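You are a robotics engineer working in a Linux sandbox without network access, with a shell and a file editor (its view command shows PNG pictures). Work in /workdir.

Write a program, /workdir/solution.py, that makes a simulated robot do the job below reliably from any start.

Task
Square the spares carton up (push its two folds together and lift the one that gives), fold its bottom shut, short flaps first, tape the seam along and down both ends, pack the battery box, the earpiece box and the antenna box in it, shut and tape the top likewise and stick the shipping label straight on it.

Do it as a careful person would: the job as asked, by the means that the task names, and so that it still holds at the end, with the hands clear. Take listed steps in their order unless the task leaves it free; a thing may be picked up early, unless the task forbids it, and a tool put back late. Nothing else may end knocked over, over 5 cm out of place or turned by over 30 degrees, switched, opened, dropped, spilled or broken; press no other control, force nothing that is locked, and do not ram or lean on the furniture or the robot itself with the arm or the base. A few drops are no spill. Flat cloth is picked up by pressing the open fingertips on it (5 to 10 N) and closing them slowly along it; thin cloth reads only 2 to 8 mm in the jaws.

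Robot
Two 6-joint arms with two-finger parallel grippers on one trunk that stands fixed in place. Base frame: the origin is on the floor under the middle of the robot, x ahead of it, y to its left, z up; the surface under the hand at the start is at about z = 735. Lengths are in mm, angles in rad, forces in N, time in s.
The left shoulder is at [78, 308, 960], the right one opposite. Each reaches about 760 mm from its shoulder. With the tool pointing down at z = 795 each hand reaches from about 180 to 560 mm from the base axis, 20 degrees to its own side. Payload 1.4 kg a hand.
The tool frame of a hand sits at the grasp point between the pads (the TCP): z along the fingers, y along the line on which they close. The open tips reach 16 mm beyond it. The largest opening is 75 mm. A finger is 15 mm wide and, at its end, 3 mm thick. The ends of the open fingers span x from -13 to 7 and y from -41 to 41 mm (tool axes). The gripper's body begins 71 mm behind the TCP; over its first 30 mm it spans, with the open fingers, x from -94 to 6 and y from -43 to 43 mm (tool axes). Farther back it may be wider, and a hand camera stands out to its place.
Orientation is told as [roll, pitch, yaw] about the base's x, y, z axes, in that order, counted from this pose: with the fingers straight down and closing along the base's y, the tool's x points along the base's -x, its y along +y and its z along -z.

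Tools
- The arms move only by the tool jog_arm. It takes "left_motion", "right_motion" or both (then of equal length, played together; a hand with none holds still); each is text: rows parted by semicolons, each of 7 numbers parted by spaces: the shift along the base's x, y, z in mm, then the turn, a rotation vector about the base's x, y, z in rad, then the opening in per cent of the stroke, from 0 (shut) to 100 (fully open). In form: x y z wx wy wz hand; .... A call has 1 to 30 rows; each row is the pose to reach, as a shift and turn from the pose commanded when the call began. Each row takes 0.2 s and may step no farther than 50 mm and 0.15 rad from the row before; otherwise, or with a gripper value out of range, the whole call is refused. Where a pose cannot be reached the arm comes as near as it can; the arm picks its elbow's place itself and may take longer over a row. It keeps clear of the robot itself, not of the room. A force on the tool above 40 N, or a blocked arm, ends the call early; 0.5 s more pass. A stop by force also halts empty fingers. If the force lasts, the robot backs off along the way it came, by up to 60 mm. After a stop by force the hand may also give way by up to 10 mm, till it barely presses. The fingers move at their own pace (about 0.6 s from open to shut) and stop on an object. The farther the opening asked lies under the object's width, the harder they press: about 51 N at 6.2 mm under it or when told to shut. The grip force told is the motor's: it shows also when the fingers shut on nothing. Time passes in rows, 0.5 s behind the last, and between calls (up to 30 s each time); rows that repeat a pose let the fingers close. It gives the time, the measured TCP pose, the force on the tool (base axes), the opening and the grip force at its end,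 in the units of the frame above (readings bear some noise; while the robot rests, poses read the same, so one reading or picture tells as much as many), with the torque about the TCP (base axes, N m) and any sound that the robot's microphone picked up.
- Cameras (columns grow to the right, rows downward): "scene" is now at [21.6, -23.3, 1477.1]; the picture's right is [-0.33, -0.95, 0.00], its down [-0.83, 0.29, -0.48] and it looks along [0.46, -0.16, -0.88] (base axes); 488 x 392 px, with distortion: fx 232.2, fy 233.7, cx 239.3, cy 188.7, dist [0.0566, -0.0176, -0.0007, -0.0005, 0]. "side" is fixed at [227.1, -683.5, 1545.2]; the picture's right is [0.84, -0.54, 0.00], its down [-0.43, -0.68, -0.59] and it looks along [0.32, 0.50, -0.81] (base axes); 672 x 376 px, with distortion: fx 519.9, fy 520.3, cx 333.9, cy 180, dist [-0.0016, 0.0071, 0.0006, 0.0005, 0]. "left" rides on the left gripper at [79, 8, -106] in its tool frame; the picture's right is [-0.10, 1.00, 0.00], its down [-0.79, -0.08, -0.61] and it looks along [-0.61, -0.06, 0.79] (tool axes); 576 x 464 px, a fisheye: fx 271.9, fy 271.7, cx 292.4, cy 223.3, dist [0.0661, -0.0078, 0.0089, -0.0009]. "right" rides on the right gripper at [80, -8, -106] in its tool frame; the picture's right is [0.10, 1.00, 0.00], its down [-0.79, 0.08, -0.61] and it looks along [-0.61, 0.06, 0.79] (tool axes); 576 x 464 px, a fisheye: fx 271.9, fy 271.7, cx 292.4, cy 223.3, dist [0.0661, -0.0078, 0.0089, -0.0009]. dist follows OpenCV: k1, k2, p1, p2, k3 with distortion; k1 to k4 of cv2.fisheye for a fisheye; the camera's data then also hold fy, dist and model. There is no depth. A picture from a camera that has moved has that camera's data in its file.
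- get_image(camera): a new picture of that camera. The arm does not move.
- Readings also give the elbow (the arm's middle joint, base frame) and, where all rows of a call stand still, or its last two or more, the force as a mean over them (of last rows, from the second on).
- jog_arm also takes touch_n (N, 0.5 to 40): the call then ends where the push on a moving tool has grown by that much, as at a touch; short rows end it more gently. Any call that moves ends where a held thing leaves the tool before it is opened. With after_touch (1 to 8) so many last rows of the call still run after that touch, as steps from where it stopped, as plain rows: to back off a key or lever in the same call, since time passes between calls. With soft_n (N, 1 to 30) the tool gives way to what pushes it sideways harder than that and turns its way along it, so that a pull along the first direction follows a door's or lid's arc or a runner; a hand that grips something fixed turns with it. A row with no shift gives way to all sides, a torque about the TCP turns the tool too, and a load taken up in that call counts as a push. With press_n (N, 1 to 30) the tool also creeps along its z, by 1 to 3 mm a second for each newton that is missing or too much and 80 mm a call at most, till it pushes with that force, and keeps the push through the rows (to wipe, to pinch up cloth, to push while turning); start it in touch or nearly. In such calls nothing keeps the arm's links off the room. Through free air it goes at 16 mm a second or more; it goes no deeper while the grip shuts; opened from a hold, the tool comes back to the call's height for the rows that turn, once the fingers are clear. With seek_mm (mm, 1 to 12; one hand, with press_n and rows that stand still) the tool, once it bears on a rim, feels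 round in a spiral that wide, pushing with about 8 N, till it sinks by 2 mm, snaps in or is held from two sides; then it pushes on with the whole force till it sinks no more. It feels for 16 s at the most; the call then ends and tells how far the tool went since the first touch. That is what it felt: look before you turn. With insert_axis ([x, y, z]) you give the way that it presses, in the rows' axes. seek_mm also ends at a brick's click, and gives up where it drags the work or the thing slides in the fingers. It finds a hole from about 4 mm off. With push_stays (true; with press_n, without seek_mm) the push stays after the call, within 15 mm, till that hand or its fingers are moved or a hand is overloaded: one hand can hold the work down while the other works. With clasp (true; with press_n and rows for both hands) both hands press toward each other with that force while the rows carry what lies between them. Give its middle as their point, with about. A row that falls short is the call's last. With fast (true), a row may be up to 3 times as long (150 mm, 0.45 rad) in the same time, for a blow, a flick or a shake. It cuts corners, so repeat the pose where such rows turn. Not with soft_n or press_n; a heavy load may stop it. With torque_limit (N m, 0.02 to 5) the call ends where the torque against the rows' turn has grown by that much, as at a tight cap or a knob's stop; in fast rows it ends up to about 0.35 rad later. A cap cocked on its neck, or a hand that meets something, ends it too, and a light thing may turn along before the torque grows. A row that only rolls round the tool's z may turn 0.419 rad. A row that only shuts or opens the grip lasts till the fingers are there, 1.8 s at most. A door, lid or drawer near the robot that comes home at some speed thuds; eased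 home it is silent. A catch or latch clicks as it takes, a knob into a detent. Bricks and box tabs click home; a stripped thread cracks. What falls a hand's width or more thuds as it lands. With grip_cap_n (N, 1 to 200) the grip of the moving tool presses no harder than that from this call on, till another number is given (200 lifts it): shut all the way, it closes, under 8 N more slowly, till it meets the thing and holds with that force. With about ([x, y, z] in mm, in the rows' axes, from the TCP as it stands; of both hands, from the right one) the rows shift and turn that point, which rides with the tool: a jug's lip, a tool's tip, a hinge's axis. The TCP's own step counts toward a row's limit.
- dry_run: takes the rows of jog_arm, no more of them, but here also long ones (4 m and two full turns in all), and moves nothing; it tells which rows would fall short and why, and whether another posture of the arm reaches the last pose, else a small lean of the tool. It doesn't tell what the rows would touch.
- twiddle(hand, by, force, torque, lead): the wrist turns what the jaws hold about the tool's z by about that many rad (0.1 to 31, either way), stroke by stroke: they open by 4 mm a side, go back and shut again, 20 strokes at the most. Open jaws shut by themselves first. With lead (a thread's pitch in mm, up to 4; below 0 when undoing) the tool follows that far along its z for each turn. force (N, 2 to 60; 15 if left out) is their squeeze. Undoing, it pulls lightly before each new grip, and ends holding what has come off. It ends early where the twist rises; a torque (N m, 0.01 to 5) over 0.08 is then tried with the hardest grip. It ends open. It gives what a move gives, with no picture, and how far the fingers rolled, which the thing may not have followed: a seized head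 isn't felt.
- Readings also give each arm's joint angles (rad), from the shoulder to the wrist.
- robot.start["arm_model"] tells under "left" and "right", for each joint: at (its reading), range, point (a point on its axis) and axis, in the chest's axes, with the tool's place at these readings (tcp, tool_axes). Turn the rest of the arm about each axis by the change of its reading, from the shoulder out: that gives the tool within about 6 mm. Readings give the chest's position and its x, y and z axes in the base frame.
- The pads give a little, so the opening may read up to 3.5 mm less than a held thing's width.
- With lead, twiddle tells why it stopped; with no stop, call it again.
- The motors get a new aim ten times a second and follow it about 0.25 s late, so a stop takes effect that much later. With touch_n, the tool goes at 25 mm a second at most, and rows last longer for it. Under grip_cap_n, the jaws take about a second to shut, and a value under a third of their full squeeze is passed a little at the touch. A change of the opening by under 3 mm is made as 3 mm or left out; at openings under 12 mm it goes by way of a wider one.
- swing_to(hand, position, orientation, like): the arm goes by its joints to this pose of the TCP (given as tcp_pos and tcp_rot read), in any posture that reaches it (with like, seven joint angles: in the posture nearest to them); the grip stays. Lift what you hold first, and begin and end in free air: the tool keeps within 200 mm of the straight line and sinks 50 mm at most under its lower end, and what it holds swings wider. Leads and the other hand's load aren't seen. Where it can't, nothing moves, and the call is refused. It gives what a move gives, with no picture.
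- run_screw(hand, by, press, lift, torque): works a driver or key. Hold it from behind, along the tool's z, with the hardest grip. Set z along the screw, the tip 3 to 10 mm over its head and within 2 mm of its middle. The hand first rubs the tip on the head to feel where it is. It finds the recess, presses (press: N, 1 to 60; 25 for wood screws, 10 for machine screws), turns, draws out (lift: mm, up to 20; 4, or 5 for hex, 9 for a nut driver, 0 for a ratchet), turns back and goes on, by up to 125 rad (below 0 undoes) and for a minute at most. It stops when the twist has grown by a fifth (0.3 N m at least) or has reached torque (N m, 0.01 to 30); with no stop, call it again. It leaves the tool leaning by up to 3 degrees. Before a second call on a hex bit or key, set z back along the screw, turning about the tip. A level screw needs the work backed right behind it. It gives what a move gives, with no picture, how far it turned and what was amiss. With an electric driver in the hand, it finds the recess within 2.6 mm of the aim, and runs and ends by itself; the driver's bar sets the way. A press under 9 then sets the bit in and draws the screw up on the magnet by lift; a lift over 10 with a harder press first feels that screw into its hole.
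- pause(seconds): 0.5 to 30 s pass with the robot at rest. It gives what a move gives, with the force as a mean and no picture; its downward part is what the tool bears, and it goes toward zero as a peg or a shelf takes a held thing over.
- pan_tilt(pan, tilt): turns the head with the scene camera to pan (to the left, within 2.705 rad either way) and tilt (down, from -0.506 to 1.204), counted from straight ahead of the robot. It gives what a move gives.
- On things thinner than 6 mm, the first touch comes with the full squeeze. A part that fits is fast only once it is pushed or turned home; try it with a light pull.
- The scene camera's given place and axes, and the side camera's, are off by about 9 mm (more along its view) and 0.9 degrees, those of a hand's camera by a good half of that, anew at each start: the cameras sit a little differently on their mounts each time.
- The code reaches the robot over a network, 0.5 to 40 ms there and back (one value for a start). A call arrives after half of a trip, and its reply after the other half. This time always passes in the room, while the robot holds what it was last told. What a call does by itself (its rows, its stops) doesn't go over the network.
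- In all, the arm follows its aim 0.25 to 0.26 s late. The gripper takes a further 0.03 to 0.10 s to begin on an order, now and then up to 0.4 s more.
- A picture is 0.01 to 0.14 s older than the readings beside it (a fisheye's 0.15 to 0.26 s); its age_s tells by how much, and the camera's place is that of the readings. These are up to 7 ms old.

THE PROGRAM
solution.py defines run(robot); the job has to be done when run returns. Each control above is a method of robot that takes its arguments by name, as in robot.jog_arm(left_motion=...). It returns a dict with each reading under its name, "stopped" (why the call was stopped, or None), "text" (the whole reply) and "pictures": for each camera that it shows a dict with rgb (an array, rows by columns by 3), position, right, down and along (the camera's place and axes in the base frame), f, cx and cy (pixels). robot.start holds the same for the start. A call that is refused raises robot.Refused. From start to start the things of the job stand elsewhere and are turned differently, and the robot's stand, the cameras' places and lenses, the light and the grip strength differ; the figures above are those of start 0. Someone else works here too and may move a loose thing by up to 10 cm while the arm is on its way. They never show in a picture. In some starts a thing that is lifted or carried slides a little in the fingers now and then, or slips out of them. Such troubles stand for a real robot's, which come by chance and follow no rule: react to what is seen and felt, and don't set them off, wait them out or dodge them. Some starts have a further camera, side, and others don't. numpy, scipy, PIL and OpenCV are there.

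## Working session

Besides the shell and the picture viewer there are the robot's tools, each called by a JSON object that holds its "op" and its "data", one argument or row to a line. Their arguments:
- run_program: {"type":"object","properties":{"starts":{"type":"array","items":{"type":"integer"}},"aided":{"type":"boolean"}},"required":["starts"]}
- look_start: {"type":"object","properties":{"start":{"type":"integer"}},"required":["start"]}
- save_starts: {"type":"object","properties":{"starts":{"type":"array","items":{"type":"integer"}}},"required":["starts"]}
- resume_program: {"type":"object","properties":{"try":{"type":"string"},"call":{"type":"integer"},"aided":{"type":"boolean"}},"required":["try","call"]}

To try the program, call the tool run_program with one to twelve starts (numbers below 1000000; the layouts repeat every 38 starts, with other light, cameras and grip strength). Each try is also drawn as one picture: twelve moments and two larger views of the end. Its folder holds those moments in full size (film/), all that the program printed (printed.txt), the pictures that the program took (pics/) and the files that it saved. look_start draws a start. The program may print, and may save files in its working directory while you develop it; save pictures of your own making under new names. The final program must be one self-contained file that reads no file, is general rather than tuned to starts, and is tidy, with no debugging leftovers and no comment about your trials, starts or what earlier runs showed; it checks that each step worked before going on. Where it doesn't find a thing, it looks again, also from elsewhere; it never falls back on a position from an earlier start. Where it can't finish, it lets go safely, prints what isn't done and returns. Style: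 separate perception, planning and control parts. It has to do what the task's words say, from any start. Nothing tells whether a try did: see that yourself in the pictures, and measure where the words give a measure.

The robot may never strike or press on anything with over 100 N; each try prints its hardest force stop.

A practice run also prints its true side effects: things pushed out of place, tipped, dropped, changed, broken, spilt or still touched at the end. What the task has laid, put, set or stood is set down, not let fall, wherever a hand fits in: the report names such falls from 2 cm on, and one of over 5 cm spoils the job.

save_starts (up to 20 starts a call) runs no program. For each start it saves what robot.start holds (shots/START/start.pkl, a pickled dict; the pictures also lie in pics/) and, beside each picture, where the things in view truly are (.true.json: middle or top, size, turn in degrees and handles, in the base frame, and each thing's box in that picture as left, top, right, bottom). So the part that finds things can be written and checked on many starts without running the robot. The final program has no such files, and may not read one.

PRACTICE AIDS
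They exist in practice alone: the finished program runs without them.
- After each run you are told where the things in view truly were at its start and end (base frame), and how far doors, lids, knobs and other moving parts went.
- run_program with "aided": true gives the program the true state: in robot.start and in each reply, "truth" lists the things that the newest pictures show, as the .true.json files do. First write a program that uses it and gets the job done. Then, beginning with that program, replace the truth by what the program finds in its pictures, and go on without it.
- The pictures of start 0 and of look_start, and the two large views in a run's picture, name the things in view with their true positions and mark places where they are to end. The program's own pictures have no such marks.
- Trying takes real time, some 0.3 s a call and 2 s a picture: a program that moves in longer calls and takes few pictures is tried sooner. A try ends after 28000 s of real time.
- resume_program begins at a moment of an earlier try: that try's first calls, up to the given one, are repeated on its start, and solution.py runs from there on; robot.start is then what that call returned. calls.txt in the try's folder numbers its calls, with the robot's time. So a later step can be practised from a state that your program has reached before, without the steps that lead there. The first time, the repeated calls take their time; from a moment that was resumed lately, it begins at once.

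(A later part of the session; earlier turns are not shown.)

View /tmp/v.png

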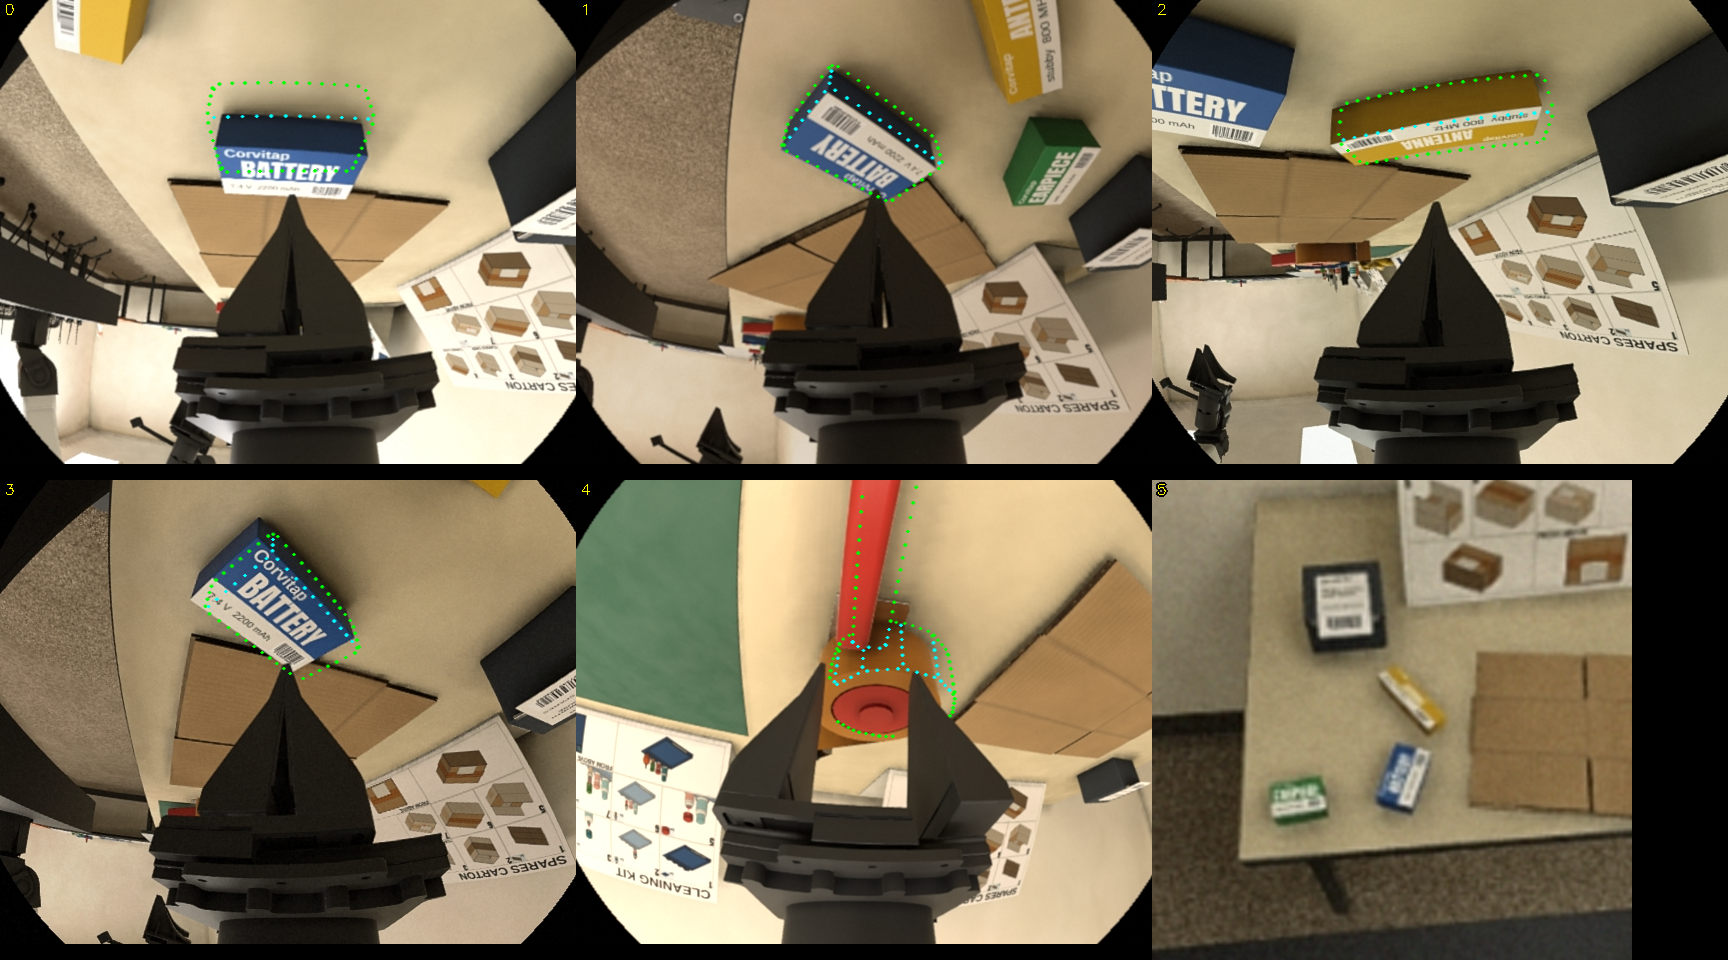

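```bash
cd /workdir; wc -l src/*
```

```text
   182 src/control.py
    57 src/eyes.py
   211 src/geometry.py
   541 src/job.py
   382 src/perception.py
   642 src/planning.py
   238 src/things.py
  2253 total
```

```bash
cd /workdir; cat src/geometry.py src/things.py
```

```text
"""Squares a flat carton up, tapes its bottom, packs three boxes, tapes the top and sticks the label on.

Lengths are in mm and forces in N. Angles are in degrees, but for those of the joints, which are in rad.
The parts: geometry, the things of the job, perception, planning, control, and the steps of the job.
"""
import re
from dataclasses import dataclass, replace
from itertools import combinations, permutations, product

import cv2
import numpy as np
from scipy.spatial.transform import Rotation

# ======================================================================================================================
# Geometry
# ======================================================================================================================

EX, EY, EZ = np.eye(3)
ZERO = np.zeros(3)
DOWN = np.diag([-1.0, 1.0, -1.0])                       # tool axes with the fingers straight down
AHEAD = np.array([[0, 0, 1.0], [0, 1, 0], [-1, 0, 0]])  # tool axes with all joints at zero
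HANDS = ('left', 'right')
OTHER = {'left': 'right', 'right': 'left'}
ARM_FOOT = {'left': np.array([60.0, 300.0, 960.0]), 'right': np.array([60.0, -300.0, 960.0])}
LOWEST = np.array([-2.58, -1.535, -1.535, -1.535, -1.535, -2.059])
HIGHEST = np.array([2.58, 2.059, 1.483, 1.535, 1.535, 2.059])
UPPER_ARM, FOREARM, FOREARM_BEND = 264.0, np.hypot(245, 60), np.arctan2(60, 245)
TIP = 16.0                                              # from the TCP to the fingertips
STROKE = 0.75                                           # mm of opening for one per cent


class Failed(Exception):
    """A step could not be done; the text says what was amiss."""


def vec(*numbers):
    return np.array(numbers, float)


def norm(v):
    return np.linalg.norm(v, axis=-1)


def unit(v):
    return v / norm(v)[..., None]


def sin(angle):
    return np.sin(np.radians(angle))


def cos(angle):
    return np.cos(np.radians(angle))


def ramp(value, low, high):
    return np.clip((value - low) / (high - low), 0, 1)


def heading(v):
    return np.degrees(np.arctan2(v[1], v[0]))


def wrapped(angle, period=360):
    return (angle + period / 2) % period - period / 2


def spin(axis, radians):
    """Rotation matrices about a coordinate axis, for one angle or an array of them."""
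    c, s = np.cos(radians), np.sin(radians)
    R = np.zeros(np.shape(radians) + (3, 3))
    i, j = (axis + 1) % 3, (axis + 2) % 3
    R[..., axis, axis], R[..., i, i], R[..., j, j], R[..., j, i], R[..., i, j] = 1, c, c, s, -s
    return R


def rx(angle):
    return spin(0, np.radians(angle))


def ry(angle):
    return spin(1, np.radians(angle))


def rz(angle):
    return spin(2, np.radians(angle))


def from_rotvec(v):
    return Rotation.from_rotvec(v).as_matrix()


def rotvec(R):
    return Rotation.from_matrix(R).as_rotvec()


def frame(z, x):
    """Axes with this z, and with their x as near to this x as can be."""
    z = unit(z)
    x = unit(x - z * (x @ z))
    return np.column_stack([x, np.cross(z, x), z])


def attitude(tilt, toward, roll=0.0):
    """Tool axes: the fingers tilted from straight down toward a heading, then rolled about themselves."""
    return rz(toward) @ ry(-np.asarray(tilt)) @ DOWN @ rz(roll)


def grid(*choices):
    """One column for each list of choices, with a row for each of their combinations."""
    return np.array(list(product(*choices)), float).T


def between(a, b, share):
    """The pose a share of the way from pose a to pose b."""
    return a[0] + (b[0] - a[0]) * share, from_rotvec(rotvec(b[1] @ a[1].T) * share) @ a[1]


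def links(hand, joints):
    """Shoulder, elbow, start of the forearm, wrist, wrist hub and TCP, and the tool's axes, for joints (..., 6)."""
    R = spin(2, joints[..., 0])
    shoulder = ARM_FOOT[hand] + R @ vec(20, 0, 0)
    R = R @ spin(1, joints[..., 1])
    elbow = shoulder + R @ vec(0, 0, UPPER_ARM)
    R = R @ spin(1, joints[..., 2])
    fore, wrist = elbow + R @ vec(40, 0, 55), elbow + R @ vec(245, 0, 60)
    R = R @ spin(1, joints[..., 3])
    hub = wrist + R @ vec(74, 0, 0)
    R = R @ spin(2, -joints[..., 4]) @ spin(0, joints[..., 5])
    return shoulder, elbow, fore, wrist, hub, hub + R @ vec(166.3, 0, -44), R @ AHEAD


def tool_pose(hand, joints):
    return links(hand, joints)[5:]


def solve(hand, p, R):
    """The joints for tool poses (..., 3), (..., 3, 3), and their least margin to a limit: below 0 is out of reach."""
    hub = p - 166.3 * R[..., 2] - 44 * R[..., 0] - ARM_FOOT[hand]
    swing = np.arctan2(hub[..., 1], hub[..., 0])
    M = spin(2, -swing) @ R @ AHEAD.T
    pitch = np.arctan2(-M[..., 2, 0], M[..., 0, 0])
    out, up = np.hypot(hub[..., 0], hub[..., 1]) - 20 - 74 * np.cos(pitch), hub[..., 2] + 74 * np.sin(pitch)
    span = np.hypot(out, up)
    bend = np.arccos(np.clip((span ** 2 - UPPER_ARM ** 2 - FOREARM ** 2) / (2 * UPPER_ARM * FOREARM), -1, 1))
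    shoulder = np.arctan2(out, up) - np.arctan2(FOREARM * np.sin(bend), UPPER_ARM + FOREARM * np.cos(bend))
    elbow = bend - np.pi / 2 + FOREARM_BEND
    joints = np.stack([swing, shoulder, elbow, pitch - shoulder - elbow, -np.arcsin(np.clip(M[..., 1, 0], -1, 1)),
                       np.arctan2(-M[..., 1, 2], M[..., 1, 1])], -1)
    margin = np.minimum(joints - LOWEST, HIGHEST - joints).min(-1)
    return joints, np.minimum(margin, (UPPER_ARM + FOREARM - 8 - span) / 100)


def jacobian(hand, joints):
    """6 x 6: the TCP's shift and turn for a unit turn of each joint."""
    shoulder, elbow, _, wrist, hub, p, R = links(hand, joints)
    pitch_axis = spin(2, joints[0]) @ EY
    axes = [EZ, pitch_axis, pitch_axis, pitch_axis, np.cross(pitch_axis, unit(hub - wrist)), R[:, 2]]
    at = [ARM_FOOT[hand], shoulder, elbow, wrist, hub, hub]
    return np.column_stack([np.r_[np.cross(axis, p - point), axis] for axis, point in zip(axes, at)])


class Block:
    """A box in the room: its middle, its axes and its half sizes."""

    def __init__(self, middle, R, half):
        self.middle, self.R, self.half = np.array(middle, float), R, np.array(half, float)

    def gap(self, points):
        d = np.abs((points - self.middle) @ self.R) - self.half
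        return norm(np.maximum(d, 0)) + np.minimum(d.max(-1), 0)

    def faces(self):
        """The six faces, each as four corners."""
        square = vec((-1, -1), (1, -1), (1, 1), (-1, 1))
        unit_faces = np.array([np.insert(square, axis, side, 1) for axis in range(3) for side in (-1, 1)])
        return self.middle + (unit_faces * self.half) @ self.R.T


class Balls:
    """A body in the room, covered by balls."""

    def __init__(self, middles, radii):
        self.middles, self.radii = middles.reshape(-1, 3), np.broadcast_to(radii, middles.shape[:-1]).ravel()

    def gap(self, points):
        squares = (points ** 2).sum(-1)[..., None] - 2 * points @ self.middles.T + (self.middles ** 2).sum(-1)
        return (np.sqrt(np.maximum(squares, 0)) - self.radii).min(-1)


PLATFORM = Block((-32, 0, 593), np.eye(3), (200, 390, 300))
MAST = Block((0, 0, 1250), np.eye(3), (50, 50, 350))
HAND_BALLS = vec((-44, 0, -200, 42), (-44, 0, -150, 42), (-66, 0, -92, 42), (-26, 0, -92, 42),
                 (79, 0, -106, 20), (35, 0, -125, 14))
FINGER_BALLS = vec((-3, 2, 9, 8), (-8, 5, -8, 13), (-18, 9, -32, 20), (-34, 12, -58, 26))
ARM_RADII = vec(40, 40, 40, 40, 37, 37, 37, 37, 40)


def tool_balls(grip, held=None):
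    """Balls (x, y, z, radius in tool axes) that cover the hand at this opening, and what it holds."""
    finger = FINGER_BALLS + vec(0, grip * STROKE / 2, 0, 0)
    return np.vstack([HAND_BALLS, finger, finger * vec(1, -1, 1, 1)] + ([] if held is None else [held]))


def arm_balls(hand, joints, tool):
    """The middles (..., n, 3) and radii (n) of balls that cover an arm, from the shoulder out, and its tool."""
    shoulder, elbow, fore, wrist, _, p, R = links(hand, joints)
    arm = [shoulder + (elbow - shoulder) * share for share in (0.3, 0.55, 0.8, 1)]
    arm += [fore + (wrist - fore) * share for share in (0, 0.25, 0.5, 0.75, 1)]
    middles = np.concatenate([np.stack(arm, -2), p[..., None, :] + tool[:, :3] @ np.swapaxes(R, -1, -2)], -2)
    return middles, np.r_[ARM_RADII, tool[:, 3]]
from geometry import *

# ======================================================================================================================
# The things of the job
# ======================================================================================================================

TABLE = 735.0
HALF_LONG, HALF_WIDE, FLAP = 123.5, 88.5, 85.0          # the carton's outside
RIM_BOTTOM_UP, RIM_UPRIGHT = 920.0, 836.0               # height of the upper flaps' creases
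SIDES = {'left': -EX, 'right': EX, 'front': -EY, 'back': EY}
SHORT_FLAPS, LONG_FLAPS = ('right', 'left'), ('back', 'front')
BOX_SIZES = {'battery box': (90, 52, 28), 'earpiece box': (70, 50, 32), 'antenna box': (120, 34, 26)}
LABEL_LONG, LABEL_WIDE, FEEDER_TOP = 114.0, 76.0, 810.0


def sheet(corner, one_way, other_way):
    return np.array([corner, corner + one_way, corner + one_way + other_way, corner + other_way])


@dataclass(frozen=True)
class Placed:
    """A thing's place on the table. Its own axes are a (along it), b (across it) and z."""
    x: float
    y: float
    yaw: float

    @property
    def xy(self):
        return vec(self.x, self.y)

    @property
    def R(self):
        return rz(self.yaw)

    @property
    def a(self):
        return self.R[:, 0]

    @property
    def b(self):
        return self.R[:, 1]

    @property
    def origin(self):
        return vec(self.x, self.y, TABLE)

    def at(self, along, across=0.0, up=0.0):
        return self.world(vec(along, across, up))

    def world(self, points):
        return self.origin + points @ self.R.T

    def local(self, points):
        return (points - self.origin) @ self.R

    def put(self, spot):
        return replace(self, x=spot.x, y=spot.y, yaw=spot.yaw)

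    def shifted(self, shift):
        return replace(self, x=self.x + shift[0], y=self.y + shift[1])

    def toward(self, spot, share):
        x, y = self.xy + (spot.xy - self.xy) * share
        return replace(self, x=x, y=y, yaw=self.yaw + wrapped(spot.yaw - self.yaw) * share)

    def near(self, spot, distance, angle):
        return norm(self.xy - spot.xy) < distance and abs(wrapped(self.yaw - spot.yaw)) < angle

    def block(self, middle, half):
        return Block(self.at(*middle), self.R, half)

    def faces(self):
        return np.concatenate([block.faces() for block in self.blocks()])


@dataclass(frozen=True)
class Table(Placed):
    """The table, placed by its front left corner."""

    def faces(self):
        return self.world(sheet(ZERO, 300 * EX, -800 * EY))[None]

    def blocks(self):
        return [self.block((450, -900, -35), (450, 900, 35))]

    def inside(self, points):
        """How far points lie from the front and left edges."""
        local = self.local(points)
        return np.minimum(local[..., 0], -local[..., 1])


@dataclass(frozen=True)
class Leaflet(Placed):
    """The leaflet, placed by the middle of its foot; it leans back along a."""

    def faces(self):
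        return self.world(sheet(-210 * EY, 420 * EY, vec(67, 0, 132)))[None]

    def blocks(self):
        return [Block(self.at(93, 0, 120), self.R @ ry(27), (30, 210, 150))]


@dataclass(frozen=True)
class Feeder(Placed):
    """The label feeder, placed by the middle of the label that it offers at its end toward -a."""

    def blocks(self):
        return [self.block((26, 0, 37.5), (59, 60, 37.5))]


@dataclass(frozen=True)
class Label(Placed):
    z: float = FEEDER_TOP

    def faces(self):
        corner = vec(-LABEL_LONG / 2, -LABEL_WIDE / 2, self.z - TABLE)
        return self.world(sheet(corner, LABEL_LONG * EX, LABEL_WIDE * EY))[None]

    def blocks(self):
        return [self.block((0, 0, self.z - TABLE), (LABEL_LONG / 2, LABEL_WIDE / 2, 1))]


@dataclass(frozen=True)
class Box(Placed):
    name: str = ''
    floor: float = TABLE

    @property
    def size(self):
        return vec(*BOX_SIZES[self.name])

    def blocks(self):
        return [self.block((0, 0, self.floor - TABLE + self.size[2] / 2), self.size / 2)]


@dataclass(frozen=True)
class Gun(Placed):
    """The tape gun, lying on its side; a points from the handle to the roller and b to the roll and the blade."""
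    MIDDLE = 29.0
    ROLL, ROLLER, HANDLE = vec(31, 7.5, 0), vec(140, -49.5, 0), vec(-93, -17, 0)
    GRIP, BALANCE, WEIGHT = vec(-54, -17, -4), vec(33, -5, 0), 5.4
    BALLS = vec((31, 7.5, 0, 58), (140, -49.5, 15, 14), (140, -49.5, -15, 14), (120, -35, 15, 18), (120, -35, -15, 18),
                (92, -25, 0, 30), (-90, -17, 0, 18), (-115, -17, 0, 18), (-140, -17, 0, 18))

    @property
    def origin(self):
        return vec(self.x, self.y, TABLE + self.MIDDLE)

    def blocks(self):
        return [self.block(self.HANDLE, (60, 11, 16)), self.block(self.ROLL, (50, 50, self.MIDDLE)),
                self.block((112, -35, 0), (42, 28, self.MIDDLE))]

    def faces(self):
        """The handle and the roll."""
        rim = self.ROLL + 24 * EZ + 55 * rz(np.arange(14) * 30.0)[:, :, 0]
        top = [[self.ROLL + 24 * EZ, *rim[i:i + 3]] for i in range(0, 12, 2)]
        side = [sheet(rim[i], rim[i + 1] - rim[i], -48 * EZ) for i in range(12)]
        return np.concatenate([self.blocks()[0].faces(), self.world(np.array(top + side))])


@dataclass(frozen=True)
class Tube(Placed):
    """The carton as it lies, placed by the middle of the long wall on the table; its top flaps point along b.

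    Its short walls lean toward a and rise by the angle: that is 2 when it is flat and 90 when it is square.
    """
    angle: float = 2.0
    HALF_FLOOR, WALL, HALF_DEEP = 120.0, 170.0, 136.0

    def section(self):
        """The corners of its outside, from the fold at -a round by the table."""
        rise = vec(cos(self.angle), 0, sin(self.angle)) * self.WALL + vec(0, 0, 7)
        foot = vec(self.HALF_FLOOR + 3 * sin(self.angle), 0, 0)
        return np.array([-foot, foot, foot + rise, -foot + rise])

    def faces(self):
        corners = self.section() - self.HALF_DEEP * EY
        sides = np.roll(corners, -1, 0) - corners
        return self.world(np.array([sheet(c, side, 2 * self.HALF_DEEP * EY) for c, side in zip(corners, sides)]))

    def blocks(self):
        low, high = self.section().min(0), self.section().max(0)
        return [self.block((low + high) / 2, (high - low) / 2 + self.HALF_DEEP * EY)]


@dataclass(frozen=True)
class Carton(Placed):
    """The carton as it stands, placed by the middle of its rim, with the angles of its upper flaps.

    A flap stands up at 0 and lies flat at 90. The skew turns the short walls out of square.
    """
    rim: float = RIM_BOTTOM_UP
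    skew: float = 0.0
    left: float = 0.0
    right: float = 0.0
    front: float = 0.0
    back: float = 0.0

    @property
    def origin(self):
        return vec(self.x, self.y, self.rim)

    @property
    def play(self):
        """About how far it may be out of square: a taped bottom or folded flaps hold it."""
        return 4.0 if self.rim == RIM_BOTTOM_UP and self.left + self.right < 120 else 0.5

    def crease(self, side):
        """The middle of a flap's crease, axes there (outward, along it, up), and its half length."""
        short = side in SHORT_FLAPS
        outward = self.R @ rz(self.skew * short) @ SIDES[side]
        reach = self.R @ rz(self.skew * (not short)) @ SIDES[side] * ((HALF_LONG if short else HALF_WIDE) - 2)
        middle = self.origin + reach + (-2 if short else 2) * EZ
        return middle, frame(EZ, outward), HALF_WIDE if short else HALF_LONG

    def wall(self, side):
        middle, R, half = self.crease(side)
        height = middle[2] - TABLE
        return Block(middle - height / 2 * EZ, R, (2, half, height / 2))

    def flap(self, side):
        middle, R, half = self.crease(side)
        R = R @ ry(-getattr(self, side))
        return Block(middle + R[:, 2] * FLAP / 2, R, (2, half - 4, FLAP / 2))

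    def blocks(self, without=()):
        return [part(side) for side in SIDES if side not in without for part in (self.wall, self.flap)]

    def body(self):
        """The carton up to its rim, as one block."""
        height = self.rim + 4 - TABLE
        return self.block((0, 0, 4 - height / 2), (HALF_LONG, HALF_WIDE, height / 2))

    def faces(self):
        return np.array([block.faces()[1] for block in self.blocks()] + [self.body().faces()[4]])

    def shut(self):
        return replace(self, left=90, right=90, front=90, back=90)
```

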